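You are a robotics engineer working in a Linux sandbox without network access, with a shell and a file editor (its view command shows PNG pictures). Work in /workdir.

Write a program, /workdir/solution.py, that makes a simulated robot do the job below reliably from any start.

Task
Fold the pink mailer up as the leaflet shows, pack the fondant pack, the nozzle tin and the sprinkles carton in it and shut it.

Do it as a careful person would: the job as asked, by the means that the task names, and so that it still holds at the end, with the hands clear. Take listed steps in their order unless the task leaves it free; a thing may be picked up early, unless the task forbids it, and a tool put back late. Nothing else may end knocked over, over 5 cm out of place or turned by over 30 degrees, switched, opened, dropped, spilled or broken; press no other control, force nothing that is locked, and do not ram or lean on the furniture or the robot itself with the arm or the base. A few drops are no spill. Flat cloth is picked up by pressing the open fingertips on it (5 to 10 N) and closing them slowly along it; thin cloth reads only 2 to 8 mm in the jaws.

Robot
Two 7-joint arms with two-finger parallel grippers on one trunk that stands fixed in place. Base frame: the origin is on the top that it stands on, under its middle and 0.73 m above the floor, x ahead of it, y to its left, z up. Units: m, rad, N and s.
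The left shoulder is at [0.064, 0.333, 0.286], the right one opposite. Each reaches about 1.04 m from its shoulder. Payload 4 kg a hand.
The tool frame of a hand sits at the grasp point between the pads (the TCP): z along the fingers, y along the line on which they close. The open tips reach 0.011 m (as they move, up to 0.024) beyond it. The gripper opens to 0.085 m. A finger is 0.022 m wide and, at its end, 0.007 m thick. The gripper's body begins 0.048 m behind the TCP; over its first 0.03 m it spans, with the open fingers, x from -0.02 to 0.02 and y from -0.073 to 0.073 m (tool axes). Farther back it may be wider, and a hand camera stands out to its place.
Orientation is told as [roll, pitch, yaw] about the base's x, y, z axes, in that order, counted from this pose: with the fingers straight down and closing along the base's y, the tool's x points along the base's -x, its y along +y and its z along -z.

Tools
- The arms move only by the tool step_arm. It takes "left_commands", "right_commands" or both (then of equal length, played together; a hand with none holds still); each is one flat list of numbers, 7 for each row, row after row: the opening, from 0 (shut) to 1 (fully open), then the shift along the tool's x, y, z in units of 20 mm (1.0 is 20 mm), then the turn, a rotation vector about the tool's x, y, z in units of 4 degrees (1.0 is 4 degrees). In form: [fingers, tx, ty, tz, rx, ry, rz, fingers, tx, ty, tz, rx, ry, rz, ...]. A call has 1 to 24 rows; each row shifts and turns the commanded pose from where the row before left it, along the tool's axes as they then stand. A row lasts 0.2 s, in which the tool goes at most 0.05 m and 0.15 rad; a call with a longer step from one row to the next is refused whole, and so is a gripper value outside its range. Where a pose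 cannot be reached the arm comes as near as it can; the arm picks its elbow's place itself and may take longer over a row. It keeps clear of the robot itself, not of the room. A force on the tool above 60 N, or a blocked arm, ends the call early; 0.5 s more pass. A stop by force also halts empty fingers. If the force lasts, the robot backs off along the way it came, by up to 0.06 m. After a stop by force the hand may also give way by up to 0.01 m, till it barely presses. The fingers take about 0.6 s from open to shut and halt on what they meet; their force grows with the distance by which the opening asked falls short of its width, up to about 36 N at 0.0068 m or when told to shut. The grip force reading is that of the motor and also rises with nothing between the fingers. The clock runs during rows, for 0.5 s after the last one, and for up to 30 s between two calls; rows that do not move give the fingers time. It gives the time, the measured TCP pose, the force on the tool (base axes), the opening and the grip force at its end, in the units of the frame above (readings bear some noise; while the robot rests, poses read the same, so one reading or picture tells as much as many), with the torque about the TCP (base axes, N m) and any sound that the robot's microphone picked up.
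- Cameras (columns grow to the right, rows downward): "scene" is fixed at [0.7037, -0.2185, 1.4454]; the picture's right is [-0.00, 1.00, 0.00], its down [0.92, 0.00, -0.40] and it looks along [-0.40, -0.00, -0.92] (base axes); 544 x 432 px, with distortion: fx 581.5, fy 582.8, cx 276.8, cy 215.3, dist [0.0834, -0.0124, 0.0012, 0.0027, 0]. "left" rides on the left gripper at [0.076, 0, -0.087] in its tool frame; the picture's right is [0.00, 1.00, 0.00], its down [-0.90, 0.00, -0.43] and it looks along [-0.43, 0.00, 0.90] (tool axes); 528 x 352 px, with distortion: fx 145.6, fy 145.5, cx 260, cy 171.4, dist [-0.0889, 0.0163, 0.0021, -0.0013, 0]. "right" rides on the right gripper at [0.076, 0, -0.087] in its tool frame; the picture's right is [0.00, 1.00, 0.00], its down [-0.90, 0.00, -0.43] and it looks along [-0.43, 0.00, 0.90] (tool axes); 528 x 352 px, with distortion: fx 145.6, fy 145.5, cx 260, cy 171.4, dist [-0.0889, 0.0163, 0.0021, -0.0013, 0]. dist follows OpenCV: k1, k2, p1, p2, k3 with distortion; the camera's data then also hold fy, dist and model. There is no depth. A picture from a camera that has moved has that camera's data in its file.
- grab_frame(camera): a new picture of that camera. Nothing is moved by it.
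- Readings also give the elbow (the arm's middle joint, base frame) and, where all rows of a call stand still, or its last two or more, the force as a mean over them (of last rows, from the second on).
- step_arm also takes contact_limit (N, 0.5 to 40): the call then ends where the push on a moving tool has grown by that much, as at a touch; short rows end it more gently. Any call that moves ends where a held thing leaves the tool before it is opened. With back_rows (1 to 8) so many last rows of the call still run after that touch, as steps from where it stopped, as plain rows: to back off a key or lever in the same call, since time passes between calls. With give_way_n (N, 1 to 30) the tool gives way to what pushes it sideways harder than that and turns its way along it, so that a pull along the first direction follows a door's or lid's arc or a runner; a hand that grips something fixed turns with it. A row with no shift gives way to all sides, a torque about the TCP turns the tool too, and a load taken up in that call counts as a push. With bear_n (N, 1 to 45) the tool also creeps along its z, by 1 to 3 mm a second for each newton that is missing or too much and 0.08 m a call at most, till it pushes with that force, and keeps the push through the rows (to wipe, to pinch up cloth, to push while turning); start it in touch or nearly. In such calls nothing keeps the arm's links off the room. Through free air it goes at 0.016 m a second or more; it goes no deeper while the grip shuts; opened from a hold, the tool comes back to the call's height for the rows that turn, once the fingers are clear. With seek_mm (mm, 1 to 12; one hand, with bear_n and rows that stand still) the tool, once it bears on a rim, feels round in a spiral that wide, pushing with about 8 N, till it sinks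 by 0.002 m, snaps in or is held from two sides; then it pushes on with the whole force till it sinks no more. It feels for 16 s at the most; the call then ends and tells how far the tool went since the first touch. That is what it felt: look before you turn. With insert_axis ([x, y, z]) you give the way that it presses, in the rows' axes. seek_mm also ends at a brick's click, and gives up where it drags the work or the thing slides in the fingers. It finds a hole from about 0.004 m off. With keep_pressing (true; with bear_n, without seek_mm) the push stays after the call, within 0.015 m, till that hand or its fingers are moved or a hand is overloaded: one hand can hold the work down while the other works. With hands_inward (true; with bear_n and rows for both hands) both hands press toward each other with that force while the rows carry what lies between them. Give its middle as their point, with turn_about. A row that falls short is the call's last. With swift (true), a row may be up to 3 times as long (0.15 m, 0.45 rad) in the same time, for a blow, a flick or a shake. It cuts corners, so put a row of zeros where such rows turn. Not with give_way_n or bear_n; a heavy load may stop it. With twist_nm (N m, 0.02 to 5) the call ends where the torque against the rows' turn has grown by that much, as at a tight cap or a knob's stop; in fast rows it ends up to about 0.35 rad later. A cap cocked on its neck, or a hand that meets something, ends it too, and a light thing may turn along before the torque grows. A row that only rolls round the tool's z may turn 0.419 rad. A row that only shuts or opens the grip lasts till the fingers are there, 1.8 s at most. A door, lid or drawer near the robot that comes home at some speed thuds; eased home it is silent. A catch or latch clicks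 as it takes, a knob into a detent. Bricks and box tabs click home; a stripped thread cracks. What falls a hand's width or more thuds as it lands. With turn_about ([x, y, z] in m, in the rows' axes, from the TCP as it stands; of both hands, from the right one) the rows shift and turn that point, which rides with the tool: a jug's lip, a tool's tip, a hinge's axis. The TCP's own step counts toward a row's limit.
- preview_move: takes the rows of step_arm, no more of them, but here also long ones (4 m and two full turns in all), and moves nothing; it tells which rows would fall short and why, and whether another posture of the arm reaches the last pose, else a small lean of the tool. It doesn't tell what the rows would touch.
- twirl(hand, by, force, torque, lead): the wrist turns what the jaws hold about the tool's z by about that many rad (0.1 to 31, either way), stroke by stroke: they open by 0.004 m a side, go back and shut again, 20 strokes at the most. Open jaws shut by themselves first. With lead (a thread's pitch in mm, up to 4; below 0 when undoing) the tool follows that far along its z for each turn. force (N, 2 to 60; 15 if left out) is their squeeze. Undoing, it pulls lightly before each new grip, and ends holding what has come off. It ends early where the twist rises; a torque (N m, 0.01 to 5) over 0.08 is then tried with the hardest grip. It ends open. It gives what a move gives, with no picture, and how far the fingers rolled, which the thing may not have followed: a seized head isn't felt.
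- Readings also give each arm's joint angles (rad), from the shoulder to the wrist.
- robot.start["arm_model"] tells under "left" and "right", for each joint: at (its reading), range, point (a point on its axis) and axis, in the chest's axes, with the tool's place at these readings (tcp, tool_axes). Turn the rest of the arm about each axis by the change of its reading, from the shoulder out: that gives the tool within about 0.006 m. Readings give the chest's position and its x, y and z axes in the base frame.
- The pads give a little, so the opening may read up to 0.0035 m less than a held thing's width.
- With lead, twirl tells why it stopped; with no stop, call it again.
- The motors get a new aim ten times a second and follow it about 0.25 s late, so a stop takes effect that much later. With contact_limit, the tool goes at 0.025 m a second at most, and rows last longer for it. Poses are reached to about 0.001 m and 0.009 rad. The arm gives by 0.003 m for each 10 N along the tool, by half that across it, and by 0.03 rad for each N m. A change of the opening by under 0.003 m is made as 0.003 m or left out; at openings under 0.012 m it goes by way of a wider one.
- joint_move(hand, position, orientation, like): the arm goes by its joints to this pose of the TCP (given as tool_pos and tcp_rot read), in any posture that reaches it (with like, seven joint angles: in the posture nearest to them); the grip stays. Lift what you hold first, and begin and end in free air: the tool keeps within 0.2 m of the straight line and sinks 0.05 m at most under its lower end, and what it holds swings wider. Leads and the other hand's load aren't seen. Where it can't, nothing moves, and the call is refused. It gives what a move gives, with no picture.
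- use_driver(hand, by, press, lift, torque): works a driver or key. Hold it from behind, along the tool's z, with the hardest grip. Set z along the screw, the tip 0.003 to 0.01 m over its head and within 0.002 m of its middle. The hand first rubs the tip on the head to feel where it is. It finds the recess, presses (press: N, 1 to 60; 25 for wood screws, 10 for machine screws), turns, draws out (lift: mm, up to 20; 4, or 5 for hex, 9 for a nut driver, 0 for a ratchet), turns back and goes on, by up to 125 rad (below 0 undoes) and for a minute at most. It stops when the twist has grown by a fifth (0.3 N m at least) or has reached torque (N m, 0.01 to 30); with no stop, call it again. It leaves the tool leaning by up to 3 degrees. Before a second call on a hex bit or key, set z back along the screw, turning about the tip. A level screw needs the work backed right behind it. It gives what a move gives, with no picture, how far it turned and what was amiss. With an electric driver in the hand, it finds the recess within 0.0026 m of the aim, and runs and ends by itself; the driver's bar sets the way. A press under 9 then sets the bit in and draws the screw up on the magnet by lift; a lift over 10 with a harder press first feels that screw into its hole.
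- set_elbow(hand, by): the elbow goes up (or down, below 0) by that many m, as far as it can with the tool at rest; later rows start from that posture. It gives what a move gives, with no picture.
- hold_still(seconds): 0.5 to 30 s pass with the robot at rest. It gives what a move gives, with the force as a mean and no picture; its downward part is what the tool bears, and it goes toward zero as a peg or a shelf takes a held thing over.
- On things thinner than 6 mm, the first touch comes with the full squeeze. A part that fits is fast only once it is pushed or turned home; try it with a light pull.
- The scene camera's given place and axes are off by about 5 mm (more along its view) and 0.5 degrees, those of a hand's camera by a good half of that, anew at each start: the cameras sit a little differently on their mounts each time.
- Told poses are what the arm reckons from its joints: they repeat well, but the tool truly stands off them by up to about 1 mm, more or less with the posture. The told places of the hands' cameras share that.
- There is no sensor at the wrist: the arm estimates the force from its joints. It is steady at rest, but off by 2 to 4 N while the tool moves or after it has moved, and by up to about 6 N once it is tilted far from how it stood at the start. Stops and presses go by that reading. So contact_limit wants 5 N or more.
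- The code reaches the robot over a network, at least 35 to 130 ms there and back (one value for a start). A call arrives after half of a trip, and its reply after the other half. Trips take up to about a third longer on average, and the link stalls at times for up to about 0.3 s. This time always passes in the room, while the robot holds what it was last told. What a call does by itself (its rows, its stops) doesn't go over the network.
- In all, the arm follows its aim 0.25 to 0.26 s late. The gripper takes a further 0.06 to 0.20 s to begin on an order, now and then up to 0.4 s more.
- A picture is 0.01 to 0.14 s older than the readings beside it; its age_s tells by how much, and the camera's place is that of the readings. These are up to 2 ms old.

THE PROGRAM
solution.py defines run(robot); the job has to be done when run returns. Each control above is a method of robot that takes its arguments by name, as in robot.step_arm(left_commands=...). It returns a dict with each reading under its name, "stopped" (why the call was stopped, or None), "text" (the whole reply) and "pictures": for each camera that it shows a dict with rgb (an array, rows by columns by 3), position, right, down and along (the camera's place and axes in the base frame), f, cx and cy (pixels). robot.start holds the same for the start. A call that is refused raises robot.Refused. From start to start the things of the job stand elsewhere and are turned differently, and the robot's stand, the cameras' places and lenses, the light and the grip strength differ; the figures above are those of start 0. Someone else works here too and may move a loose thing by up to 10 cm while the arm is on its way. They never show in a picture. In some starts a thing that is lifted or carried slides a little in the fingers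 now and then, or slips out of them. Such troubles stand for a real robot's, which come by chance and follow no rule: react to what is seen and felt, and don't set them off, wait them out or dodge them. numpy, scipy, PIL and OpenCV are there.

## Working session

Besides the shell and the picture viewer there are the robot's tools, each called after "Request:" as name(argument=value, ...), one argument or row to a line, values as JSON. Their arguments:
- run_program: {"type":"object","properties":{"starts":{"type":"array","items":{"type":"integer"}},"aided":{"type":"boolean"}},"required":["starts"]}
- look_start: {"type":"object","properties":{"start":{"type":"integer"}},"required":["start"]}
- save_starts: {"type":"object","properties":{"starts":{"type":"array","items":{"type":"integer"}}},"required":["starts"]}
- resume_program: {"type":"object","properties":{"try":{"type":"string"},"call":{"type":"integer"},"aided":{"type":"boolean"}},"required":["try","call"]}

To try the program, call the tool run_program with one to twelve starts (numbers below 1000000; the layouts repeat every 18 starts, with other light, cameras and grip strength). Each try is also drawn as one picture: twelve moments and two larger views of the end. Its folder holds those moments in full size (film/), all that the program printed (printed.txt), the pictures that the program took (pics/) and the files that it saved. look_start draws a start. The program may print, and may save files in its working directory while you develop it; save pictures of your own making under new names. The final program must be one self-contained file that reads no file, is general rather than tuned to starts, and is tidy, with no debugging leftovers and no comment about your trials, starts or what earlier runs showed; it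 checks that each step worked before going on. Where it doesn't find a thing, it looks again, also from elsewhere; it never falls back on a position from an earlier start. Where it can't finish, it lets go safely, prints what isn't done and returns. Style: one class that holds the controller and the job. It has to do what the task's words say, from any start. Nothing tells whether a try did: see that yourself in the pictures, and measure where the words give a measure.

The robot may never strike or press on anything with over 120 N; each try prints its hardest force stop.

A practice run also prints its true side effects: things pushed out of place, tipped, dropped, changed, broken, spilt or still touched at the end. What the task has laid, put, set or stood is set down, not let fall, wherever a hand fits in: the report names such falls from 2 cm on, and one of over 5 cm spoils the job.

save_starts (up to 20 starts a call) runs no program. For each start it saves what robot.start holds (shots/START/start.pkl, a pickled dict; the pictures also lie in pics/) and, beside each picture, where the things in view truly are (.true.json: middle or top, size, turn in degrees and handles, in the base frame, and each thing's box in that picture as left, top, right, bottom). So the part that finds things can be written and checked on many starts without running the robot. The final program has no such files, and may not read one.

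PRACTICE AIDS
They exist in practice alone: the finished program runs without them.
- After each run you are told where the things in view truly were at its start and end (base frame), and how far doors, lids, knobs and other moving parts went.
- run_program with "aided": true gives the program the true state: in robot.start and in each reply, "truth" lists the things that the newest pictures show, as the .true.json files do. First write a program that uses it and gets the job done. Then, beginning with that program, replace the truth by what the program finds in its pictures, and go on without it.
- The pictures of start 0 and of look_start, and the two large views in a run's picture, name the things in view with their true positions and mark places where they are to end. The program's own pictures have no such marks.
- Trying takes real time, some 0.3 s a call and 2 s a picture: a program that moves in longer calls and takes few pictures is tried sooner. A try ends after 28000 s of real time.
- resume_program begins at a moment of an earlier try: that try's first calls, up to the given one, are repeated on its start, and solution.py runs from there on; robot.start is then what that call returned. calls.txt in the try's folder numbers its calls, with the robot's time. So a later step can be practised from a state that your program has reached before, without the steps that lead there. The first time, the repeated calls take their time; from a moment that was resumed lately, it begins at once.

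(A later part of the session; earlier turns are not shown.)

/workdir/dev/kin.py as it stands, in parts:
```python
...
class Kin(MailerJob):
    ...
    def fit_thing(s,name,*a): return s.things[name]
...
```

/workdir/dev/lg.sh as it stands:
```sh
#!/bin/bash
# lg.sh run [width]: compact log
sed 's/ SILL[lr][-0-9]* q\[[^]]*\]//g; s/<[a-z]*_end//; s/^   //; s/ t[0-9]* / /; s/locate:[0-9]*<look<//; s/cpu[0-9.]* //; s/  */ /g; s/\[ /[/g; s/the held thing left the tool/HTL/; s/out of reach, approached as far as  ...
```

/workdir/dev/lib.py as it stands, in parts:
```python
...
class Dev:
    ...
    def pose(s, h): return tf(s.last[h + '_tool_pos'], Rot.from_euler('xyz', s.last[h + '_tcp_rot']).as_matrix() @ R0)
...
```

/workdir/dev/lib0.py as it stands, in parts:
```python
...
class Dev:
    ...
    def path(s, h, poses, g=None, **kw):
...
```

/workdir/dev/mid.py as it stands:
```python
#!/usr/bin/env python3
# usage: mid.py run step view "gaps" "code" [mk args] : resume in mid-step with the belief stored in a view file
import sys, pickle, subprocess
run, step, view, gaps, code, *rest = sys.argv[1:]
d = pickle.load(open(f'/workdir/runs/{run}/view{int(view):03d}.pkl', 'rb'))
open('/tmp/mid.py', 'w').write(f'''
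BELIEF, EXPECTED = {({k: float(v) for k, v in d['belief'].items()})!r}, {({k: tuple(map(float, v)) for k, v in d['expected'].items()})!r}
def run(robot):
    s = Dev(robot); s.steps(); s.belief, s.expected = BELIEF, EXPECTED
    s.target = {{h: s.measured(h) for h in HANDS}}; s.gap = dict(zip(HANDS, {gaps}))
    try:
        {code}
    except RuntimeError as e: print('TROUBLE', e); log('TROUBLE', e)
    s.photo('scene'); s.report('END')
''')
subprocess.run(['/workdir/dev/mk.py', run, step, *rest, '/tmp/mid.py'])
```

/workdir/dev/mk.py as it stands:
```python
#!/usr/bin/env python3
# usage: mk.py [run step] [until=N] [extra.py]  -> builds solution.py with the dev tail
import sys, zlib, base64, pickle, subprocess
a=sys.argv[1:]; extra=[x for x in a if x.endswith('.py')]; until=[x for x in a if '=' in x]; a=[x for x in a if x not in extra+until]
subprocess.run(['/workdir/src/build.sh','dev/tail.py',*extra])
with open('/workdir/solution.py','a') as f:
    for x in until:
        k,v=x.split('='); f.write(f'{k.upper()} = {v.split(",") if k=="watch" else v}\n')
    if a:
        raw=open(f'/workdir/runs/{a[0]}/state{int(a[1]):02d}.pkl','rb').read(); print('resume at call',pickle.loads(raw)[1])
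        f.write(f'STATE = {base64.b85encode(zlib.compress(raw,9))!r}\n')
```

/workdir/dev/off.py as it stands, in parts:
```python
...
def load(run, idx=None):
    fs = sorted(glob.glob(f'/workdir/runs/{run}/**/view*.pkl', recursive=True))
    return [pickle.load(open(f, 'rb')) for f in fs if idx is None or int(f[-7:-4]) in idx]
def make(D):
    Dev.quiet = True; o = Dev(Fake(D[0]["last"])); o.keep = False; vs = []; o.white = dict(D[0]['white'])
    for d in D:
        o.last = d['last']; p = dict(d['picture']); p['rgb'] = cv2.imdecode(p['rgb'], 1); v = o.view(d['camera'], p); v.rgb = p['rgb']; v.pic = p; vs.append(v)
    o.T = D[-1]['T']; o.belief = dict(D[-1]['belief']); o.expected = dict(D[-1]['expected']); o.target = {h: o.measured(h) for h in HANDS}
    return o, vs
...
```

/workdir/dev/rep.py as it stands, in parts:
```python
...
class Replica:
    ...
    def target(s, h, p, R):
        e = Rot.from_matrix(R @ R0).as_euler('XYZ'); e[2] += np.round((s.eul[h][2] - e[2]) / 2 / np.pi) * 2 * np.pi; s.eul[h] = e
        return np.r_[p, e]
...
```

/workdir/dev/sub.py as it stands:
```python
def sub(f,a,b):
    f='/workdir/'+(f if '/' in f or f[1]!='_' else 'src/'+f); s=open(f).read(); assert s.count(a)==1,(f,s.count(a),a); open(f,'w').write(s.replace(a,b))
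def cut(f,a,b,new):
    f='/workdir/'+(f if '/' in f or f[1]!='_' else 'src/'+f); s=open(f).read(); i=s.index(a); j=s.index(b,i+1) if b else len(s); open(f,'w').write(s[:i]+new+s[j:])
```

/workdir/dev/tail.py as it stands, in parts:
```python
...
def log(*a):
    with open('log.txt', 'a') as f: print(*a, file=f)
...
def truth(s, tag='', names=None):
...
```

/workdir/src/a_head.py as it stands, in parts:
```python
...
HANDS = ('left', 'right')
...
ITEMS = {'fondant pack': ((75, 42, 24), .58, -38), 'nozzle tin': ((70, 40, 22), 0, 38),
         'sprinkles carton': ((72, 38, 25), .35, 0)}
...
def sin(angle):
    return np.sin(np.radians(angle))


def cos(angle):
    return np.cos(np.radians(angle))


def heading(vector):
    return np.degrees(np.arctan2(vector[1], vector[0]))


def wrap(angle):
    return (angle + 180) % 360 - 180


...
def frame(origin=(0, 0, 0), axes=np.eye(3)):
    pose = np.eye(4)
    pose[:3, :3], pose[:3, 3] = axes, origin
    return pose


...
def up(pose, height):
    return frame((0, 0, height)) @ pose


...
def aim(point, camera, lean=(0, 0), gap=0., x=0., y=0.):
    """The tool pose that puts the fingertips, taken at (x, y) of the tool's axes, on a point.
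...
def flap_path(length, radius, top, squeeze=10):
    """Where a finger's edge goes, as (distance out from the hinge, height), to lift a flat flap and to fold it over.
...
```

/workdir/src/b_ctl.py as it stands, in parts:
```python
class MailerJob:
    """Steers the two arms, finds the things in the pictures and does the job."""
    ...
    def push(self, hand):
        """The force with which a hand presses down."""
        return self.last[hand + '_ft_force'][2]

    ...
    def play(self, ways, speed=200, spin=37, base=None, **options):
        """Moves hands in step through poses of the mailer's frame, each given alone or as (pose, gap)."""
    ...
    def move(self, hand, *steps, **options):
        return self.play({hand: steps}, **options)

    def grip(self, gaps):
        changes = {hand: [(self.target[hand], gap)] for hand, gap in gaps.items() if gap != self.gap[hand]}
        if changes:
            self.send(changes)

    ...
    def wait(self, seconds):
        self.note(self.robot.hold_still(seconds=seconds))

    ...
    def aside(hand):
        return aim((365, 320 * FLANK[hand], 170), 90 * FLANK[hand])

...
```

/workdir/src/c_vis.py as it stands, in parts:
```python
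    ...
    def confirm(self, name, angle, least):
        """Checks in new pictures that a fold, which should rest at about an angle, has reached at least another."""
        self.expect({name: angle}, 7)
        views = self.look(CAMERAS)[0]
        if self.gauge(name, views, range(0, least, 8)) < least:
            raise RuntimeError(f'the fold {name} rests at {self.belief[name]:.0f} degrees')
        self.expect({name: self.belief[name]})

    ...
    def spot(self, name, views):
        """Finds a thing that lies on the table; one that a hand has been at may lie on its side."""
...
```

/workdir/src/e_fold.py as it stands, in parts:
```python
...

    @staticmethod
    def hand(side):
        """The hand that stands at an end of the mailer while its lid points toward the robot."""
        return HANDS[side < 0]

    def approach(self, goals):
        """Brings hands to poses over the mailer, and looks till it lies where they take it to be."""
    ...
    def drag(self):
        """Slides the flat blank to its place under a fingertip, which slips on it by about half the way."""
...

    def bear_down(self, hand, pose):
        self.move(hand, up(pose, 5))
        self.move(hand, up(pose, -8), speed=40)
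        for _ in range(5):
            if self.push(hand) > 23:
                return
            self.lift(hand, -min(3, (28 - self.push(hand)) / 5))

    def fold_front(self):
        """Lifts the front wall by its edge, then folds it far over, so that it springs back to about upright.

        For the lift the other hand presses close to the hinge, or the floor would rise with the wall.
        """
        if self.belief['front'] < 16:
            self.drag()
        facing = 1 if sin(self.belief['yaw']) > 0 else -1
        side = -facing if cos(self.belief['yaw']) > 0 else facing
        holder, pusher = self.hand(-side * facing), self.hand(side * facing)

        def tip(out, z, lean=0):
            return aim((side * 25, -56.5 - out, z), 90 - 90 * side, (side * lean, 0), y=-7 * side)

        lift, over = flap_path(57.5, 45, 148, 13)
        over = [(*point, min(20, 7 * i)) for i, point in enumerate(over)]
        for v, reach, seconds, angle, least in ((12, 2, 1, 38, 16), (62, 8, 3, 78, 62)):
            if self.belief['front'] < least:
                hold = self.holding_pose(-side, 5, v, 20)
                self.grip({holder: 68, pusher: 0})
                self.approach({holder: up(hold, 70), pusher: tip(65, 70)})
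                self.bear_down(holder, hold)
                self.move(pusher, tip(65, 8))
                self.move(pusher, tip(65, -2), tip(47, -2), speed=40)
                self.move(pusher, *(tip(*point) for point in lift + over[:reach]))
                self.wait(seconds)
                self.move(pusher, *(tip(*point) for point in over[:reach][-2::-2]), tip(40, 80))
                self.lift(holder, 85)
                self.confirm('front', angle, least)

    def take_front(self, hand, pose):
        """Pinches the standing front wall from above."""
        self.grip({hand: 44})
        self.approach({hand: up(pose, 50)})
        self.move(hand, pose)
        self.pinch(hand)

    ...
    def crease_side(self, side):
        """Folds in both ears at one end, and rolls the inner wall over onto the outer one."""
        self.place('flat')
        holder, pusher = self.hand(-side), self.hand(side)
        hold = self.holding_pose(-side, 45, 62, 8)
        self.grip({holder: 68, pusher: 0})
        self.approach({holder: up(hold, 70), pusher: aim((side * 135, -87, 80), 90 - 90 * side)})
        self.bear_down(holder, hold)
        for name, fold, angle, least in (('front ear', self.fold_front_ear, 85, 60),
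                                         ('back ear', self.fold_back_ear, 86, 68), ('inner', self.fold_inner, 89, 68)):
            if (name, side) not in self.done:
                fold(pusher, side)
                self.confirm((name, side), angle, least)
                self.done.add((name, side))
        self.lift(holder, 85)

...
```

Request:
resume_program(
  try="055_start6",
  call=94,
  aided=true,
)

```text
start 6: the program ran to its end; ended at 153 s after 9 calls; force stops 1, the hardest at 60 N; side effects: kit box is still touched; picture: runs/057_start6/film.png
truly, at the start (base frame, m): pink mailer middle [0.184, 0.091, 0.002], turned -82.0 degrees; fondant pack middle [0.296, 0.324, 0.012], turned 84.0 degrees; pink mailer inside top [0.188, 0.091, 0.003], turned -82.0 degrees; nozzle tin middle [0.014, -0.106, 0.011], turned -70.0 degrees; sprinkles carton middle [0.142, -0.21, 0.013], turned 62.0 degrees; pink mailer right lid wing middle [0.368, 0.001, 0.002], turned to 0.0 degrees (shut 90.0, open 0.0); pink mailer right back ear middle [0.284, -0.022, 0.002], turned to 0.0 degrees (shut 90.0, open 0.0); pink mailer lid middle [0.352, 0.114, 0.002], turned to -0.0 degrees (shut 90.0, open 0.0); pink mailer tuck flap middle [0.431, 0.124, 0.002], turned to -0.0 degrees (shut 90.0, open 0.0); pink mailer back wall middle [0.269, 0.102, 0.002], turned to -0.0 degrees (shut 90.0, open 0.0); pink mailer right outer wall middle [0.202, -0.041, 0.002], turned to -0.0 degrees (shut 90.0, open 0.0); pink mailer right wall top middle [0.206, -0.073, 0.002], turned to 0.0 degrees (shut 90.0, open 0.0); pink mailer right inner wall middle [0.21, -0.104, 0.002], turned to 0.0 degrees (shut 90.0, open 0.0); pink mailer left lid wing middle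 [0.337, 0.226, 0.002], turned to 0.0 degrees (shut 90.0, open 0.0); leaflet middle [0.507, 0.492, 0.133], turned -88.0 degrees; pink mailer left back ear middle [0.25, 0.226, 0.002], turned to 0.0 degrees (shut 90.0, open 0.0)
truly, at the end (base frame, m): pink mailer middle [0.318, 0.004, 0.002], turned -82.0 degrees; fondant pack middle [0.29, 0.331, 0.012], turned 0.0 degrees; pink mailer inside top [0.322, 0.004, 0.003], turned -82.0 degrees; nozzle tin middle [0.26, 0.406, 0.011], turned 0.0 degrees; sprinkles carton middle [0.29, -0.354, 0.013], turned 60.0 degrees; pink mailer front wall middle [0.234, -0.008, 0.002], turned to 1.1 degrees (shut 90.0, open 0.0); pink mailer back wall middle [0.403, 0.016, 0.002], turned to 0.1 degrees (shut 90.0, open 0.0); pink mailer right front ear middle [0.253, -0.132, 0.002], turned to 0.4 degrees (shut 90.0, open 0.0); pink mailer right outer wall middle [0.337, -0.127, 0.002], turned to 0.3 degrees (shut 90.0, open 0.0); pink mailer left outer wall middle [0.299, 0.135, 0.002], turned to 0.7 degrees (shut 90.0, open 0.0); pink mailer right back ear middle [0.419, -0.108, 0.002], turned to 0.5 degrees (shut 90.0, open 0.0); pink mailer left back ear middle [0.383, 0.14, 0.002], turned to 0.9 degrees (shut 90.0, open 0.0); pink mailer left front ear middle [0.217, 0.115, 0.002], turned to 0.8 degrees (shut 90.0, open 0.0); pink mailer lid middle [0.486, 0.028, 0.002], turned to -0.2 degrees (shut 90.0, open 0.0); pink mailer right wall top middle [0.342, -0.159, 0.002], turned to 0.1 degrees (shut 90.0, open 0.0); pink mailer left wall top middle [0.294, 0.167, 0.002], turned to -0.0 degrees (shut 90.0, open 0.0)
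truly, parts that move: pink mailer right lid wing turns from 90 (shut) to 0 (open) degrees: 0 at the start, 0 to 0 on the way, 0 at the end; pink mailer right back ear turns from 90 (shut) to 0 (open) degrees: 0 at the start, 0 to 0.5 on the way, 0.5 at the end; pink mailer lid turns from 90 (shut) to 0 (open) degrees: -0 at the start, -0.2 to -0 on the way, -0.2 at the end; pink mailer tuck flap turns from 90 (shut) to 0 (open) degrees: -0 at the start, -0 to -0 on the way, -0 at the end; pink mailer back wall turns from 90 (shut) to 0 (open) degrees: -0 at the start, -0 to 0.2 on the way, 0.1 at the end; pink mailer right outer wall turns from 90 (shut) to 0 (open) degrees: -0 at the start, -0 to 0.4 on the way, 0.3 at the end; pink mailer right wall top turns from 90 (shut) to 0 (open) degrees: 0 at the start, 0 to 0.2 on the way, 0.1 at the end; pink mailer right inner wall turns from 90 (shut) to 0 (open) degrees: 0 at the start, 0 to 0 on the way, 0 at the end
TROUBLE stopped in row 3 (left hand): the force on the tool passed its limit at 60 N (the readings are from after the stop); the commanded pose is now the measured one
```

```bash
cd /workdir; dev/lg.sh $(ls runs | tail -1) 220
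```

```text
c66 exp:1545<<module> |L [5 13 6] g71 F[-6 -4 25] |R [24 -128 7] g0 F[0 0 1] 
c67 lift:316<exp< |L [5 13 6] g71 F[-6 -4 29] 
c68 lift:316<exp< |L [5 14 6] g72 F[-7 -4 37] 
c69 exp:1550<<module> |L [6 13 6] g73 F[-7 -1 37] |R [27 -116 0] g0 F[0 -14 4] 
in true[313. 3. -82.5] z0.002 front=0.1[0 -86 2] back=0.2[-1 86 2]
c73 exp:1551<<module> |L [6 13 6] g68 F[-3 -1 4] |R [27 -116 0] g0 F[-2 1 1] ['row 3 (left hand): the force on the tool passed its limit at 60 N (the readings are from after the stop)']
TROUBLE stopped in row 3 (left hand): the force on the tool passed its limit at 60 N (the readings are from after the stop); the commanded pose is now the measured one
END v19 at[310.8 3.4 -83.3] err[-7.2 -0.6 -1.3]
```

View /workdir/v/m.png

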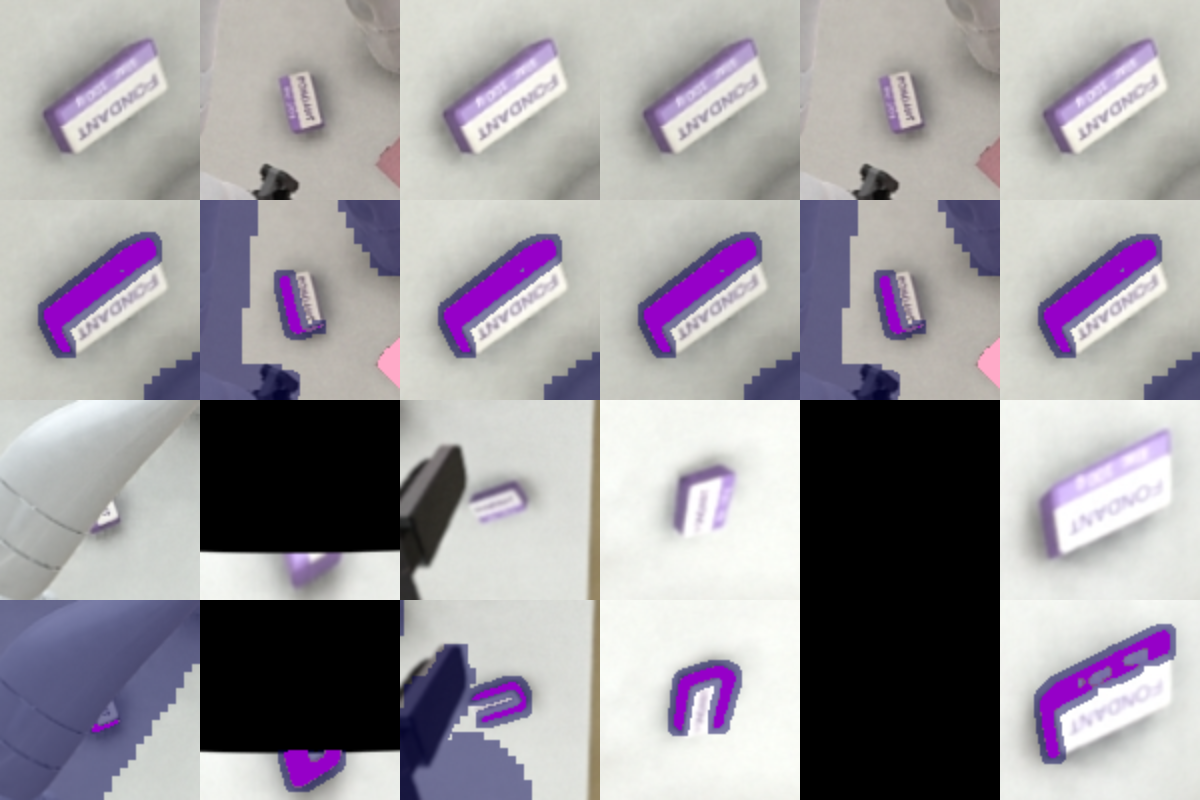

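```bash
cd /workdir
cat > /tmp/e.py <<'E'
import sys; sys.path.insert(0,'/workdir/dev')
from sub import *
cut('e_fold.py', '    @staticmethod\n    def holding_pose', '    def bear_down', '''    @staticmethod
    def holding_pose(side, u, lean):
        """Open fingertips on both sides of the back wall's hinge keep the blank from sliding and turning."""
        return aim((side * u, 62, 3), 90 - 90 * side, (side * lean, 0), 68, x=11)

''')
cut('e_fold.py', '    def fold_front(self)', '    def take_front', '''    def fold_front(self):
        """Lifts the front wall by its edge, then folds it far over, so that it springs back to about upright."""
        def tip(out, z, lean=0):
            return aim((side * 25, -56.5 - out, z), 90 - 90 * side, (side * lean, 0), y=-7 * side)

        def stroke(hold, gap, start, path, seconds):
            self.grip({holder: gap, pusher: 0})
            self.approach({holder: up(hold, 70), pusher: tip(65, 70)})
            self.bear_down(holder, hold)
            self.move(pusher, tip(65, 8))
            self.move(pusher, *start, speed=40)
            self.move(pusher, *path)
            self.wait(seconds)
            self.move(pusher, *path[-2:-7:-2] * (len(path) > 11), tip(40, 80))
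            self.lift(holder, 85)

        if self.belief['front'] < 24:
            self.drag()
        facing = 1 if sin(self.belief['yaw']) > 0 else -1
        side = -facing if cos(self.belief['yaw']) > 0 else facing
        holder, pusher = self.hand(-side * facing), self.hand(side * facing)
        lift, over = flap_path(57.5, 45, 148, 13)
        lift, over = [tip(*point) for point in lift], [tip(*point, min(20, 7 * i)) for i, point in enumerate(over)]
        if self.belief['front'] < 24:
            in_line = aim((side * 23, 12, 3), 90 + 90 * side, (-side * 20, 0), x=11)
            stroke(in_line, 0, [tip(65, -2), tip(47, -2)], lift + over[:2], 1)
            self.confirm('front', 36, 24)
        if self.belief['front'] < 62:
            stroke(self.holding_pose(-side, 5, 20), 68, [tip(54, 10)], lift[4:] + over, 3)
            self.confirm('front', 78, 62)

''')
sub('e_fold.py', 'self.holding_pose(-side, 45, 62, 8)', 'self.holding_pose(-side, 45, 8)')
sub('e_fold.py', '''        self.move(hand, up(pose, -8), speed=40)
''', '''        self.move(hand, up(pose, -5), speed=40)
''')
E
python3 /tmp/e.py; (cd dev; python3 kin.py 6 2>&1 | cut -c1-200 | grep -v pick); python3 dev/mid.py 055_start6 2 28 "(68,0)" "s.lift('left', 70); s.lift('right', 60); s.fold_front()"
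cat > dev/bench.py <<'E'
exec(open('/workdir/dev/off.py').read())
import multiprocessing, os, re
def cases(run):
    D = load(run); out = []; log = open(f'/workdir/runs/{run}/log.txt').read()
    rest = lambda d: all(np.linalg.norm(1000 * np.array(d['last'][h + '_tool_pos']) - MailerJob.aside(h)[:3, 3]) < 5 for h in HANDS)
    lying = lambda d, n: n in d['T'] and d['T'][n]['centre'][2] < .0135 and d['T'][n]['centre'][2] * 2000 < ITEMS[n][0][2] + 2.5
    seen = set()
    for i, d in enumerate(D):
        if i < 12: continue
        for n in ITEMS:
            if not lying(d, n): continue
            c = 1000 * np.array(d['T'][n]['centre'])
            if d['camera'] == 'scene' and rest(d) and D[i - 2]['camera'] == 'left' and (n, *(c // 5)) not in seen:
                seen.add((n, *(c // 5))); out.append(('rest', n, [i - 2, i - 1, i]))
            if d['camera'] != 'scene' and np.linalg.norm(1000 * np.array(d['last'][d['camera'] + '_tool_pos']) - c) < 95 and d['last'][d['camera'] + '_opening'] > .055: out.append(('close', n, [i]))
    res = []
    for kind, n, idx in out:
        o, vs = make([D[i] for i in idx]); T = D[idx[-1]]['T'][n]; c = 1000 * np.array(T['centre'][:2]); t0 = time.process_time()
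        t = o.spot(n, vs) if kind == 'rest' else o.fit_thing(n, vs, c + (2, -2), ITEMS[n][0])
        e = None if t is None else (np.linalg.norm(t.pose[:2, 3] - c), abs(wrap(2 * (heading(t.pose[:, 0]) - T['yaw'])) / 2), t.misfit)
        res.append((kind, n, run, idx[-1] + 1, c, e, time.process_time() - t0))
    return res
if __name__ == '__main__':
    runs = sorted(os.path.basename(p) for a in sys.argv[1:] for p in glob.glob(f'/workdir/runs/{a}_*'))
    R = sum(multiprocessing.Pool(os.cpu_count()).map(cases, runs), [])
    for kind in ('rest', 'close'):
        for n in ITEMS:
            r = [x for x in R if x[:2] == (kind, n)]; e = np.array([x[5] for x in r if x[5]])
            print(kind, n[:4], len(r), 'none', len(r) - len(e), 'med', np.median(e, 0).round(2).tolist(), 'p90', np.percentile(e, 90, axis=0).round(2).tolist(), 'cpu %.1f' % np.mean([x[6] for x in r]))
            print('    bad:', *[f'{x[2][:3]}/{x[2][9:]}v{x[3]}' + (str(np.round(x[5], 2).tolist()) if x[5] else '-') for x in r if not x[5] or x[5][0] > 5 or x[5][1] > 8][:7])
E
nproc; OMP_NUM_THREADS=1 timeout 560 python3 dev/bench.py 046 055
```

```text
The mailer is folded, packed and shut.
6 sim 638s calls 303 pics 107 cpu 15
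      park<make_way sill right 10
      stroke<fold_front hands right 4
      stroke<fold_front hands left 0
      stroke<fold_front q7 right 169
      fold_back_ear<crease_side hands left 0
      fold_back_ear<crease_side hands right 0
      latch<first_end sill left 15
1552 solution.py
resume at call 65
2
rest fond 14 none 3 med [1.16, 1.76, 0.13] p90 [2.21, 3.74, 0.21] cpu 1.4
    bad: 046/2v36- 046/7v16- 055/14v19[21.4, 12.16, 0.42] 055/2v36-
rest nozz 20 none 0 med [1.05, 0.44, 0.08] p90 [2.03, 1.99, 0.1] cpu 0.5
    bad:
rest spri 21 none 0 med [1.0, 0.65, 0.04] p90 [1.66, 1.49, 0.07] cpu 1.7
    bad:
close fond 18 none 0 med [1.42, 2.81, 0.13] p90 [2.04, 6.33, 0.21] cpu 0.3
    bad: 055/14v16[1.77, 8.75, 0.24]
close nozz 42 none 0 med [1.84, 2.37, 0.11] p90 [4.03, 6.48, 0.17] cpu 0.1
    bad: 055/13v29[0.86, 9.15, 0.18]
close spri 28 none 0 med [1.43, 0.7, 0.02] p90 [2.93, 4.97, 0.14] cpu 0.3
    bad: 055/2v129[23.89, 6.9, 0.14]
```

Request:
resume_program(
  try="055_start6",
  call=94,
  aided=true,
)

```text
start 6: the program ran to its end; ended at 169 s after 22 calls; force stops 0; side effects: none; picture: runs/058_start6/film.png
truly, at the start (base frame, m): pink mailer middle [0.184, 0.091, 0.002], turned -82.0 degrees; fondant pack middle [0.296, 0.324, 0.012], turned 84.0 degrees; pink mailer inside top [0.188, 0.091, 0.003], turned -82.0 degrees; nozzle tin middle [0.014, -0.106, 0.011], turned -70.0 degrees; sprinkles carton middle [0.142, -0.21, 0.013], turned 62.0 degrees; pink mailer right lid wing middle [0.368, 0.001, 0.002], turned to 0.0 degrees (shut 90.0, open 0.0); pink mailer right back ear middle [0.284, -0.022, 0.002], turned to 0.0 degrees (shut 90.0, open 0.0); pink mailer lid middle [0.352, 0.114, 0.002], turned to -0.0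 degrees (shut 90.0, open 0.0); pink mailer tuck flap middle [0.431, 0.124, 0.002], turned to -0.0 degrees (shut 90.0, open 0.0); pink mailer back wall middle [0.269, 0.102, 0.002], turned to -0.0 degrees (shut 90.0, open 0.0); pink mailer right outer wall middle [0.202, -0.041, 0.002], turned to -0.0 degrees (shut 90.0, open 0.0); pink mailer right wall top middle [0.206, -0.073, 0.002], turned to 0.0 degrees (shut 90.0, open 0.0); pink mailer right inner wall middle [0.21, -0.104, 0.002], turned to 0.0 degrees (shut 90.0, open 0.0); pink mailer left lid wing middle [0.337, 0.226, 0.002], turned to 0.0 degrees (shut 90.0, open 0.0); leaflet middle [0.507, 0.492, 0.133], turned -88.0 degrees; pink mailer left back ear middle [0.25, 0.226, 0.002], turned to 0.0 degrees (shut 90.0, open 0.0)
truly, at the end (base frame, m): pink mailer middle [0.317, 0.003, 0.002], turned -83.0 degrees; fondant pack middle [0.29, 0.331, 0.012], turned 0.0 degrees; pink mailer inside top [0.321, 0.004, 0.003], turned -83.0 degrees; sprinkles carton middle [0.29, -0.354, 0.013], turned 60.0 degrees; pink mailer front wall middle [0.233, -0.007, 0.002], turned to 0.1 degrees (shut 90.0, open 0.0); pink mailer back wall middle [0.402, 0.014, 0.002], turned to 0.0 degrees (shut 90.0, open 0.0); pink mailer right outer wall middle [0.334, -0.128, 0.002], turned to 0.2 degrees (shut 90.0, open 0.0); pink mailer right front ear middle [0.249, -0.131, 0.002], turned to 0.3 degrees (shut 90.0, open 0.0); pink mailer right back ear middle [0.416, -0.11, 0.002], turned to 0.4 degrees (shut 90.0, open 0.0); pink mailer right wall top middle [0.338, -0.16, 0.002], turned to 0.2 degrees (shut 90.0, open 0.0); pink mailer left front ear middle [0.218, 0.117, 0.002], turned to 0.2 degrees (shut 90.0, open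 0.0); pink mailer left outer wall middle [0.301, 0.135, 0.002], turned to 0.3 degrees (shut 90.0, open 0.0); pink mailer lid middle [0.485, 0.024, 0.002], turned to -0.0 degrees (shut 90.0, open 0.0); pink mailer left back ear middle [0.385, 0.137, 0.002], turned to 0.5 degrees (shut 90.0, open 0.0); pink mailer right inner wall middle [0.341, -0.192, 0.002], turned to 0.1 degrees (shut 90.0, open 0.0); pink mailer right lid wing middle [0.5, -0.088, 0.002], turned to 0.4 degrees (shut 90.0, open 0.0)
truly, parts that move: pink mailer right lid wing turns from 90 (shut) to 0 (open) degrees: 0 at the start, 0 to 0.4 on the way, 0.4 at the end; pink mailer right back ear turns from 90 (shut) to 0 (open) degrees: 0 at the start, 0 to 0.4 on the way, 0.4 at the end; pink mailer lid turns from 90 (shut) to 0 (open) degrees: -0 at the start, -0 to -0 on the way, -0 at the end; pink mailer tuck flap turns from 90 (shut) to 0 (open) degrees: -0 at the start, -0 to -0 on the way, -0 at the end; pink mailer back wall turns from 90 (shut) to 0 (open) degrees: -0 at the start, -0 to 0.1 on the way, 0 at the end; pink mailer right outer wall turns from 90 (shut) to 0 (open) degrees: -0 at the start, -0 to 0.2 on the way, 0.2 at the end; pink mailer right wall top turns from 90 (shut) to 0 (open) degrees: 0 at the start, 0 to 0.2 on the way, 0.2 at the end; pink mailer right inner wall turns from 90 (shut) to 0 (open) degrees: 0 at the start, 0 to 0.1 on the way, 0.1 at the end
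TROUBLE the fold front rests at -1 degrees
```

```bash
cd /workdir; dev/lg.sh $(ls runs | tail -1) 150 | grep -v "grip\|travel\|wait"
```

```text
c66 lift:316<<module> |L [4 11 65] g68 F[-1 -2 -2] |R [24 -128 7] g0 F[0 0 1] ['row 2 (left hand): HTL']
c67 lift:316<<module> |L [6 13 76] g68 F[-2 -1 -2] 
c68 lift:316<<module> |R [25 -128 67] g0 F[-1 0 0] 
 LOOK approach lr d0.3 m0.005 v20 at[311.1 4.3 -83.6] err[0.1 0.3 -0.5]
c73 bear_down:1047<stroke |L [33 12 12] g0 F[0 -2 1] |R [26 -129 71] g0 F[0 0 1] 
c74 bear_down:1048<stroke |L [33 12 7] g0 F[-2 -4 11] 
c75 lift:316<bear_down |L [33 12 7] g0 F[-4 -5 18] 
c76 lift:316<bear_down |L [33 12 7] g0 F[-5 -5 23] 
c77 lift:316<bear_down |L [33 12 7] g0 F[-6 -5 25] 
c78 stroke:1063<fold_front< |L [33 12 7] g0 F[-6 -5 25] |R [25 -129 8] g0 F[0 -1 1] 
c79 stroke:1064<fold_front< |L [34 15 6] g0 F[-5 -4 23] |R [26 -117 0] g0 F[-2 -12 7] 
c80 stroke:1065<fold_front< |L [34 16 6] g0 F[-4 1 21] |R [25 -72 46] g0 F[1 0 0] 
c82 stroke:1067<fold_front< |L [34 16 6] g0 F[-4 1 21] |R [25 -104 81] g0 F[0 0 0] 
c83 lift:316<stroke |L [32 14 78] g0 F[-2 1 -11] |R [24 -103 84] g0 F[0 -3 8] 
 LOOK confirm lrs d0.3 m0.005 v23 at[317.1 2.7 -83. ] err[0.1 -0.3 0. ]
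 GAUGE front -1
TROUBLE the fold front rests at -1 degrees
END v24 at[317.1 2.7 -83. ] err[0.1 -0.3 0. ]
```

```bash
cd /workdir
cat > /tmp/e.py <<'E'
import sys; sys.path.insert(0,'/workdir/dev')
from sub import *
cut('e_fold.py', '    @staticmethod\n    def holding_pose', '    def bear_down', '''    @staticmethod
    def holding_pose(side, u, v, lean):
        """Two open fingertips on the blank keep it from sliding and turning."""
        return aim((side * u, v, 3), 90 - 90 * side, (side * lean, 0), 68, x=11)

''')
cut('e_fold.py', '    def fold_front(self)', '    def take_front', '''    def fold_front(self):
        """Scoops the front wall up by its edge, then folds it far over, so that it springs back to about upright.

        For the first stroke the other hand presses close to the hinge, or the floor would rise with the wall.
        """
        def tip(out, z, lean=0, ramp=0):
            return aim((side * 25, -56.5 - out, z), 90 - 90 * side, (side * lean, -ramp), y=-7 * side)

        def stroke(v, start, path, back):
            hold = self.holding_pose(-side, 5, v, 20)
            self.grip({holder: 68, pusher: 0})
            self.approach({holder: up(hold, 70), pusher: tip(65, 70)})
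            self.bear_down(holder, hold)
            self.move(pusher, tip(65, 8))
            self.move(pusher, *start, speed=40)
            self.move(pusher, *path)
            self.wait(3)
            self.move(pusher, *back, tip(40, 80))
            self.lift(holder, 85)

        if self.belief['front'] < 24:
            self.drag()
        facing = 1 if sin(self.belief['yaw']) > 0 else -1
        side = -facing if cos(self.belief['yaw']) > 0 else facing
        holder, pusher = self.hand(-side * facing), self.hand(side * facing)
        lift = [tip(45 * cos(a), 57.5 * sin(a) - a / 10, ramp=ramp)
                for a, ramp in ((0, 0), (2, 6), (4, 12), (6, 17), (12, 18), (20, 16), (28, 12), (36, 8), (44, 4))]
        over = [tip(*point, min(20, 7 * i)) for i, point in enumerate(flap_path(57.5, 45, 148)[1])]
        if self.belief['front'] < 24:
            stroke(12, [tip(65, -2), tip(47, -2)], lift + over[:2], [])
            self.confirm('front', 38, 24)
        if self.belief['front'] < 62:
            stroke(62, [tip(54, 10, ramp=8)], lift[5:] + over, over[-2:0:-2])
            self.confirm('front', 78, 62)

''')
sub('e_fold.py', 'self.holding_pose(-side, 45, 8)', 'self.holding_pose(-side, 45, 62, 8)')
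sub('e_fold.py', 'up(pose, -5), speed=40', 'up(pose, -8), speed=40')
E
python3 /tmp/e.py; (cd dev; python3 kin.py 6 9 2>&1 | cut -c1-200 | grep stroke); python3 dev/mid.py 055_start6 2 28 "(68,0)" "s.lift('left', 70); s.lift('right', 60); s.fold_front()"
```

```text
      stroke<fold_front q7 right 175
      stroke<fold_front q7 left 175
1556 solution.py
resume at call 65
```

Request:
resume_program(
  try="055_start6",
  call=94,
  aided=true,
)

```text
start 6: the program ran to its end; ended at 170 s after 21 calls; force stops 0; side effects: none; picture: runs/059_start6/film.png
truly, at the start (base frame, m): pink mailer middle [0.184, 0.091, 0.002], turned -82.0 degrees; fondant pack middle [0.296, 0.324, 0.012], turned 84.0 degrees; pink mailer inside top [0.188, 0.091, 0.003], turned -82.0 degrees; nozzle tin middle [0.014, -0.106, 0.011], turned -70.0 degrees; sprinkles carton middle [0.142, -0.21, 0.013], turned 62.0 degrees; pink mailer right lid wing middle [0.368, 0.001, 0.002], turned to 0.0 degrees (shut 90.0, open 0.0); pink mailer right back ear middle [0.284, -0.022, 0.002], turned to 0.0 degrees (shut 90.0, open 0.0); pink mailer lid middle [0.352, 0.114, 0.002], turned to -0.0 degrees (shut 90.0, open 0.0); pink mailer tuck flap middle [0.431, 0.124, 0.002], turned to -0.0 degrees (shut 90.0, open 0.0); pink mailer back wall middle [0.269, 0.102, 0.002], turned to -0.0 degrees (shut 90.0, open 0.0); pink mailer right outer wall middle [0.202, -0.041, 0.002], turned to -0.0 degrees (shut 90.0, open 0.0); pink mailer right wall top middle [0.206, -0.073, 0.002], turned to 0.0 degrees (shut 90.0, open 0.0); pink mailer right inner wall middle [0.21, -0.104, 0.002], turned to 0.0 degrees (shut 90.0, open 0.0); pink mailer left lid wing middle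 [0.337, 0.226, 0.002], turned to 0.0 degrees (shut 90.0, open 0.0); leaflet middle [0.507, 0.492, 0.133], turned -88.0 degrees; pink mailer left back ear middle [0.25, 0.226, 0.002], turned to 0.0 degrees (shut 90.0, open 0.0)
truly, at the end (base frame, m): pink mailer middle [0.318, 0.005, 0.002], turned -82.0 degrees; fondant pack middle [0.29, 0.331, 0.012], turned 0.0 degrees; pink mailer inside top [0.322, 0.005, 0.003], turned -82.0 degrees; nozzle tin middle [0.26, 0.406, 0.011], turned 0.0 degrees; sprinkles carton middle [0.29, -0.354, 0.013], turned 60.0 degrees; pink mailer front wall middle [0.234, -0.007, 0.002], turned to 0.0 degrees (shut 90.0, open 0.0); pink mailer back wall middle [0.403, 0.017, 0.002], turned to 0.1 degrees (shut 90.0, open 0.0); pink mailer right front ear middle [0.252, -0.131, 0.002], turned to 0.3 degrees (shut 90.0, open 0.0); pink mailer right outer wall middle [0.337, -0.126, 0.002], turned to -0.0 degrees (shut 90.0, open 0.0); pink mailer left outer wall middle [0.3, 0.136, 0.002], turned to 0.6 degrees (shut 90.0, open 0.0); pink mailer right back ear middle [0.419, -0.107, 0.002], turned to 0.4 degrees (shut 90.0, open 0.0); pink mailer left back ear middle [0.384, 0.14, 0.002], turned to 0.6 degrees (shut 90.0, open 0.0); pink mailer left front ear middle [0.218, 0.117, 0.002], turned to 0.3 degrees (shut 90.0, open 0.0); pink mailer right wall top middle [0.341, -0.158, 0.002], turned to 0.2 degrees (shut 90.0, open 0.0); pink mailer lid middle [0.486, 0.028, 0.002], turned to -0.1 degrees (shut 90.0, open 0.0); pink mailer left wall top middle [0.295, 0.168, 0.002], turned to -0.0 degrees (shut 90.0, open 0.0)
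truly, parts that move: pink mailer right lid wing turns from 90 (shut) to 0 (open) degrees: 0 at the start, 0 to 0 on the way, 0 at the end; pink mailer right back ear turns from 90 (shut) to 0 (open) degrees: 0 at the start, 0 to 0.4 on the way, 0.4 at the end; pink mailer lid turns from 90 (shut) to 0 (open) degrees: -0 at the start, -0.1 to -0 on the way, -0.1 at the end; pink mailer tuck flap turns from 90 (shut) to 0 (open) degrees: -0 at the start, -0 to -0 on the way, -0 at the end; pink mailer back wall turns from 90 (shut) to 0 (open) degrees: -0 at the start, -0 to 0.1 on the way, 0.1 at the end; pink mailer right outer wall turns from 90 (shut) to 0 (open) degrees: -0 at the start, -0 to 0.3 on the way, -0 at the end; pink mailer right wall top turns from 90 (shut) to 0 (open) degrees: 0 at the start, 0 to 0.2 on the way, 0.2 at the end; pink mailer right inner wall turns from 90 (shut) to 0 (open) degrees: 0 at the start, 0 to 0 on the way, 0 at the end
TROUBLE the fold front rests at -1 degrees
```

```bash
cd /workdir; dev/lg.sh $(ls runs | tail -1) 130 | grep -v "grip\|travel\|wait\|bear_down"
```

```text
c66 lift:316<<module> |L [4 11 65] g68 F[-1 -2 -2] |R [24 -128 7] g0 F[0 0 1] ['row 2 (left hand): HTL']
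c67 lift:316<<module> |L [6 13 76] g68 F[-2 -2 -2] 
c68 lift:316<<module> |R [24 -128 68] g0 F[-1 0 0] 
 LOOK approach lr d0.2 m0.004 v20 at[311.2 3.4 -83.5] err[0.2 -0.6 -0.5]
c76 stroke:1067<fold_front< |L [6 12 6] g71 F[-4 -4 24] |R [25 -128 8] g0 F[-2 0 1] 
c77 stroke:1068<fold_front< |L [6 14 6] g71 F[-4 -3 23] |R [26 -117 0] g0 F[-2 -12 9] 
c78 stroke:1069<fold_front< |L [7 15 5] g71 F[-2 -1 20] |R [25 -73 47] g0 F[-1 1 1] 
c80 stroke:1071<fold_front< |L [7 15 5] g71 F[-2 -1 20] |R [25 -103 80] g0 F[-1 0 -1] 
c81 lift:316<stroke |L [6 12 58] g58 F[-1 -1 -3] ['row 3 (left hand): HTL']
c82 lift:316<stroke |L [5 12 80] g68 F[0 -2 -4] 
 LOOK confirm lrs d0.3 m0.004 v23 at[318.3 4.5 -82.2] err[0.3 -0.5 -0.2]
 GAUGE front -1
TROUBLE the fold front rests at -1 degrees
END v24 at[318.3 4.5 -82.2] err[0.3 -0.5 -0.2]
```

```bash
cd /workdir
cat > /tmp/x.py <<'E'
def exp(s):
    side = -1 if cos(s.belief['yaw']) < 0 else 1
    pusher = 'right'; holder = 'left'; s.lift('left', 70); s.lift('right', 60)
    tip = lambda out, z, lean=0: aim((side * 25, -56.5 - out, z), 90 - 90 * side, (side * lean, 0), y=-7 * side)
    hold = aim((side * 25, 15, 3), 90, (0, 12), 50, x=11)
    s.grip({holder: 50}); s.approach({holder: up(hold, 70), pusher: tip(65, 70)}); s.bear_down(holder, hold)
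    for k in range(4):
        if s.push('left') < 33: s.lift('left', -3)
    hold = np.linalg.inv(s.box) @ s.target['left']
    s.move(pusher, tip(65, 8))
    s.play({pusher: [tip(65, -2), tip(56, -2), tip(41, -1.5)], 'left': [None, None, frame((0, -6, 0)) @ hold]}, speed=40)
    lift, over = flap_path(57.5, 45, 148, 17)
    s.move(pusher, *(tip(*p) for p in lift[:5])); truth(s, 'up', ('front', 'back'))
    s.move(pusher, *(tip(*p) for p in lift[5:] + over[:2])); truth(s, 'up', ('front', 'back'))
E
python3 dev/mid.py 055_start6 2 28 "(68,0)" "exp(s)" /tmp/x.py
```

```text
1570 solution.py
resume at call 65
```

Request:
resume_program(
  try="055_start6",
  call=94,
  aided=true,
)

```text
start 6: the program ran to its end; ended at 165 s after 17 calls; force stops 1, the hardest at 60 N; side effects: kit box is still touched; picture: runs/060_start6/film.png
truly, at the start (base frame, m): pink mailer middle [0.184, 0.091, 0.002], turned -82.0 degrees; fondant pack middle [0.296, 0.324, 0.012], turned 84.0 degrees; pink mailer inside top [0.188, 0.091, 0.003], turned -82.0 degrees; nozzle tin middle [0.014, -0.106, 0.011], turned -70.0 degrees; sprinkles carton middle [0.142, -0.21, 0.013], turned 62.0 degrees; pink mailer right lid wing middle [0.368, 0.001, 0.002], turned to 0.0 degrees (shut 90.0, open 0.0); pink mailer right back ear middle [0.284, -0.022, 0.002], turned to 0.0 degrees (shut 90.0, open 0.0); pink mailer lid middle [0.352, 0.114, 0.002], turned to -0.0 degrees (shut 90.0, open 0.0); pink mailer tuck flap middle [0.431, 0.124, 0.002], turned to -0.0 degrees (shut 90.0, open 0.0); pink mailer back wall middle [0.269, 0.102, 0.002], turned to -0.0 degrees (shut 90.0, open 0.0); pink mailer right outer wall middle [0.202, -0.041, 0.002], turned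 to -0.0 degrees (shut 90.0, open 0.0); pink mailer right wall top middle [0.206, -0.073, 0.002], turned to 0.0 degrees (shut 90.0, open 0.0); pink mailer right inner wall middle [0.21, -0.104, 0.002], turned to 0.0 degrees (shut 90.0, open 0.0); pink mailer left lid wing middle [0.337, 0.226, 0.002], turned to 0.0 degrees (shut 90.0, open 0.0); leaflet middle [0.507, 0.492, 0.133], turned -88.0 degrees; pink mailer left back ear middle [0.25, 0.226, 0.002], turned to 0.0 degrees (shut 90.0, open 0.0)
truly, at the end (base frame, m): pink mailer middle [0.317, 0.002, 0.002], turned -83.0 degrees; fondant pack middle [0.29, 0.331, 0.012], turned 0.0 degrees; pink mailer inside top [0.321, 0.003, 0.003], turned -83.0 degrees; nozzle tin middle [0.26, 0.406, 0.011], turned 0.0 degrees; sprinkles carton middle [0.29, -0.354, 0.013], turned 60.0 degrees; pink mailer front wall middle [0.232, -0.009, 0.002], turned to 1.1 degrees (shut 90.0, open 0.0); pink mailer back wall middle [0.402, 0.013, 0.002], turned to 0.0 degrees (shut 90.0, open 0.0); pink mailer right outer wall middle [0.334, -0.129, 0.002], turned to 0.2 degrees (shut 90.0, open 0.0); pink mailer right front ear middle [0.25, -0.132, 0.002], turned to 0.3 degrees (shut 90.0, open 0.0); pink mailer right back ear middle [0.416, -0.111, 0.002], turned to 0.4 degrees (shut 90.0, open 0.0); pink mailer right wall top middle [0.338, -0.161, 0.002], turned to 0.2 degrees (shut 90.0, open 0.0); pink mailer left front ear middle [0.217, 0.115, 0.002], turned to 0.8 degrees (shut 90.0, open 0.0); pink mailer left outer wall middle [0.3, 0.134, 0.002], turned to 0.6 degrees (shut 90.0, open 0.0); pink mailer lid middle [0.485, 0.024, 0.002], turned to -0.0 degrees (shut 90.0, open 0.0); pink mailer left back ear middle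 [0.384, 0.137, 0.002], turned to 0.7 degrees (shut 90.0, open 0.0); pink mailer right inner wall middle [0.342, -0.193, 0.002], turned to 0.1 degrees (shut 90.0, open 0.0)
truly, parts that move: pink mailer right lid wing turns from 90 (shut) to 0 (open) degrees: 0 at the start, 0 to 0 on the way, 0 at the end; pink mailer right back ear turns from 90 (shut) to 0 (open) degrees: 0 at the start, 0 to 0.4 on the way, 0.4 at the end; pink mailer lid turns from 90 (shut) to 0 (open) degrees: -0 at the start, -0 to -0 on the way, -0 at the end; pink mailer tuck flap turns from 90 (shut) to 0 (open) degrees: -0 at the start, -0 to -0 on the way, -0 at the end; pink mailer back wall turns from 90 (shut) to 0 (open) degrees: -0 at the start, -0 to 0.1 on the way, 0 at the end; pink mailer right outer wall turns from 90 (shut) to 0 (open) degrees: -0 at the start, -0 to 0.2 on the way, 0.2 at the end; pink mailer right wall top turns from 90 (shut) to 0 (open) degrees: 0 at the start, 0 to 0.2 on the way, 0.2 at the end; pink mailer right inner wall turns from 90 (shut) to 0 (open) degrees: 0 at the start, 0 to 0.1 on the way, 0.1 at the end
TROUBLE stopped in row 3 (left hand): the force on the tool passed its limit at 60 N (the readings are from after the stop); the commanded pose is now the measured one
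```

```bash
cd /workdir; dev/lg.sh $(ls runs | tail -1) 130 | grep -v "grip\|travel\|wait" | tail -14
```

```text
c67 lift:316<exp< |L [6 14 76] g68 F[-2 -2 -3] 
c68 lift:316<exp< |L [5 13 76] g68 F[-2 -2 -2] |R [24 -128 68] g0 F[0 0 0] 
 LOOK approach lr d0.2 m0.001 v20 at[310.5 3.2 -83.3] err[-0.5 -0.8 -0.2]
c73 bear_down:1047<exp< |L [25 4 10] g50 F[-1 -2 -2] 
c74 bear_down:1048<exp< |L [25 5 5] g51 F[-5 -5 17] 
c75 lift:316<bear_down |L [26 5 5] g52 F[-6 -6 22] 
c76 lift:316<bear_down |L [26 5 5] g52 F[-5 -6 24] 
c77 lift:316<exp< |L [26 4 5] g52 F[-6 -7 30] 
c78 lift:316<exp< |L [26 4 5] g53 F[-7 -8 35] 
c79 exp:1557<<module> |L [26 5 5] g52 F[-9 -5 36] |R [26 -130 9] g0 F[-1 0 -1] 
c80 exp:1558<<module> |L [27 6 4] g52 F[-5 3 32] |R [27 -116 0] g0 F[-3 -20 6] 
c81 exp:1560<<module> |L [26 7 7] g58 F[0 -2 0] |R [28 -115 0] g0 F[-1 -1 0] ['row 3 (left hand): the force on the tool passed its
TROUBLE stopped in row 3 (left hand): the force on the tool passed its limit at 60 N (the readings are from after the stop); the c
END v21 at[310.5 3.2 -83.3] err[-6.5 1.2 -0.7]
```

```bash
cd /workdir
sed -i 's/tip(41, -1.5)/tip(45.5, -1)/; s/148, 17)/148, 12)/; s/< 33/< 29/; s/(0, -6, 0)/(0, -5, 0)/' /tmp/x.py; python3 dev/mid.py 055_start6 2 28 "(68,0)" "exp(s)" /tmp/x.py
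```

```text
1570 solution.py
resume at call 65
```

Request:
resume_program(
  try="055_start6",
  call=94,
  aided=true,
)

```text
start 6: the program ran to its end; ended at 167 s after 23 calls; force stops 0; side effects: kit box is still touched; kit box front is still touched; picture: runs/061_start6/film.png
truly, at the start (base frame, m): pink mailer middle [0.184, 0.091, 0.002], turned -82.0 degrees; fondant pack middle [0.296, 0.324, 0.012], turned 84.0 degrees; pink mailer inside top [0.188, 0.091, 0.003], turned -82.0 degrees; nozzle tin middle [0.014, -0.106, 0.011], turned -70.0 degrees; sprinkles carton middle [0.142, -0.21, 0.013], turned 62.0 degrees; pink mailer right lid wing middle [0.368, 0.001, 0.002], turned to 0.0 degrees (shut 90.0, open 0.0); pink mailer right back ear middle [0.284, -0.022, 0.002], turned to 0.0 degrees (shut 90.0, open 0.0); pink mailer lid middle [0.352, 0.114, 0.002], turned to -0.0 degrees (shut 90.0, open 0.0); pink mailer tuck flap middle [0.431, 0.124, 0.002], turned to -0.0 degrees (shut 90.0, open 0.0); pink mailer back wall middle [0.269, 0.102, 0.002], turned to -0.0 degrees (shut 90.0, open 0.0); pink mailer right outer wall middle [0.202, -0.041, 0.002], turned to -0.0 degrees (shut 90.0, open 0.0); pink mailer right wall top middle [0.206, -0.073, 0.002], turned to 0.0 degrees (shut 90.0, open 0.0); pink mailer right inner wall middle [0.21, -0.104, 0.002], turned to 0.0 degrees (shut 90.0, open 0.0); pink mailer left lid wing middle [0.337, 0.226, 0.002], turned to 0.0 degrees (shut 90.0, open 0.0); leaflet middle [0.507, 0.492, 0.133], turned -88.0 degrees; pink mailer left back ear middle [0.25, 0.226, 0.002], turned to 0.0 degrees (shut 90.0, open 0.0)
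truly, at the end (base frame, m): pink mailer middle [0.313, 0.003, 0.002], turned -83.0 degrees; fondant pack middle [0.29, 0.331, 0.012], turned 0.0 degrees; pink mailer inside top [0.317, 0.004, 0.003], turned -83.0 degrees; nozzle tin middle [0.26, 0.406, 0.011], turned 0.0 degrees; sprinkles carton middle [0.29, -0.354, 0.013], turned 60.0 degrees; pink mailer front wall middle [0.245, -0.006, 0.028], turned to 66.4 degrees (shut 90.0, open 0.0); pink mailer back wall middle [0.398, 0.014, 0.002], turned to 0.1 degrees (shut 90.0, open 0.0); pink mailer right outer wall middle [0.33, -0.128, 0.002], turned to 0.1 degrees (shut 90.0, open 0.0); pink mailer right front ear middle [0.262, -0.129, 0.027], turned to 0.3 degrees (shut 90.0, open 0.0); pink mailer right back ear middle [0.412, -0.11, 0.002], turned to 0.4 degrees (shut 90.0, open 0.0); pink mailer right wall top middle [0.334, -0.16, 0.002], turned to 0.2 degrees (shut 90.0, open 0.0); pink mailer left front ear middle [0.23, 0.118, 0.027], turned to 0.4 degrees (shut 90.0, open 0.0); pink mailer left outer wall middle [0.296, 0.134, 0.002], turned to 0.3 degrees (shut 90.0, open 0.0); pink mailer lid middle [0.481, 0.025, 0.002], turned to -0.1 degrees (shut 90.0, open 0.0); pink mailer left back ear middle [0.38, 0.138, 0.002], turned to 0.6 degrees (shut 90.0, open 0.0); pink mailer right inner wall middle [0.338, -0.192, 0.002], turned to 0.1 degrees (shut 90.0, open 0.0)
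truly, parts that move: pink mailer right lid wing turns from 90 (shut) to 0 (open) degrees: 0 at the start, 0 to 0 on the way, 0 at the end; pink mailer right back ear turns from 90 (shut) to 0 (open) degrees: 0 at the start, 0 to 0.4 on the way, 0.4 at the end; pink mailer lid turns from 90 (shut) to 0 (open) degrees: -0 at the start, -0.1 to -0 on the way, -0.1 at the end; pink mailer tuck flap turns from 90 (shut) to 0 (open) degrees: -0 at the start, -0 to -0 on the way, -0 at the end; pink mailer back wall turns from 90 (shut) to 0 (open) degrees: -0 at the start, -0 to 0.1 on the way, 0.1 at the end; pink mailer right outer wall turns from 90 (shut) to 0 (open) degrees: -0 at the start, -0 to 0.1 on the way, 0.1 at the end; pink mailer right wall top turns from 90 (shut) to 0 (open) degrees: 0 at the start, 0 to 0.2 on the way, 0.2 at the end; pink mailer right inner wall turns from 90 (shut) to 0 (open) degrees: 0 at the start, 0 to 0.1 on the way, 0.1 at the end
```

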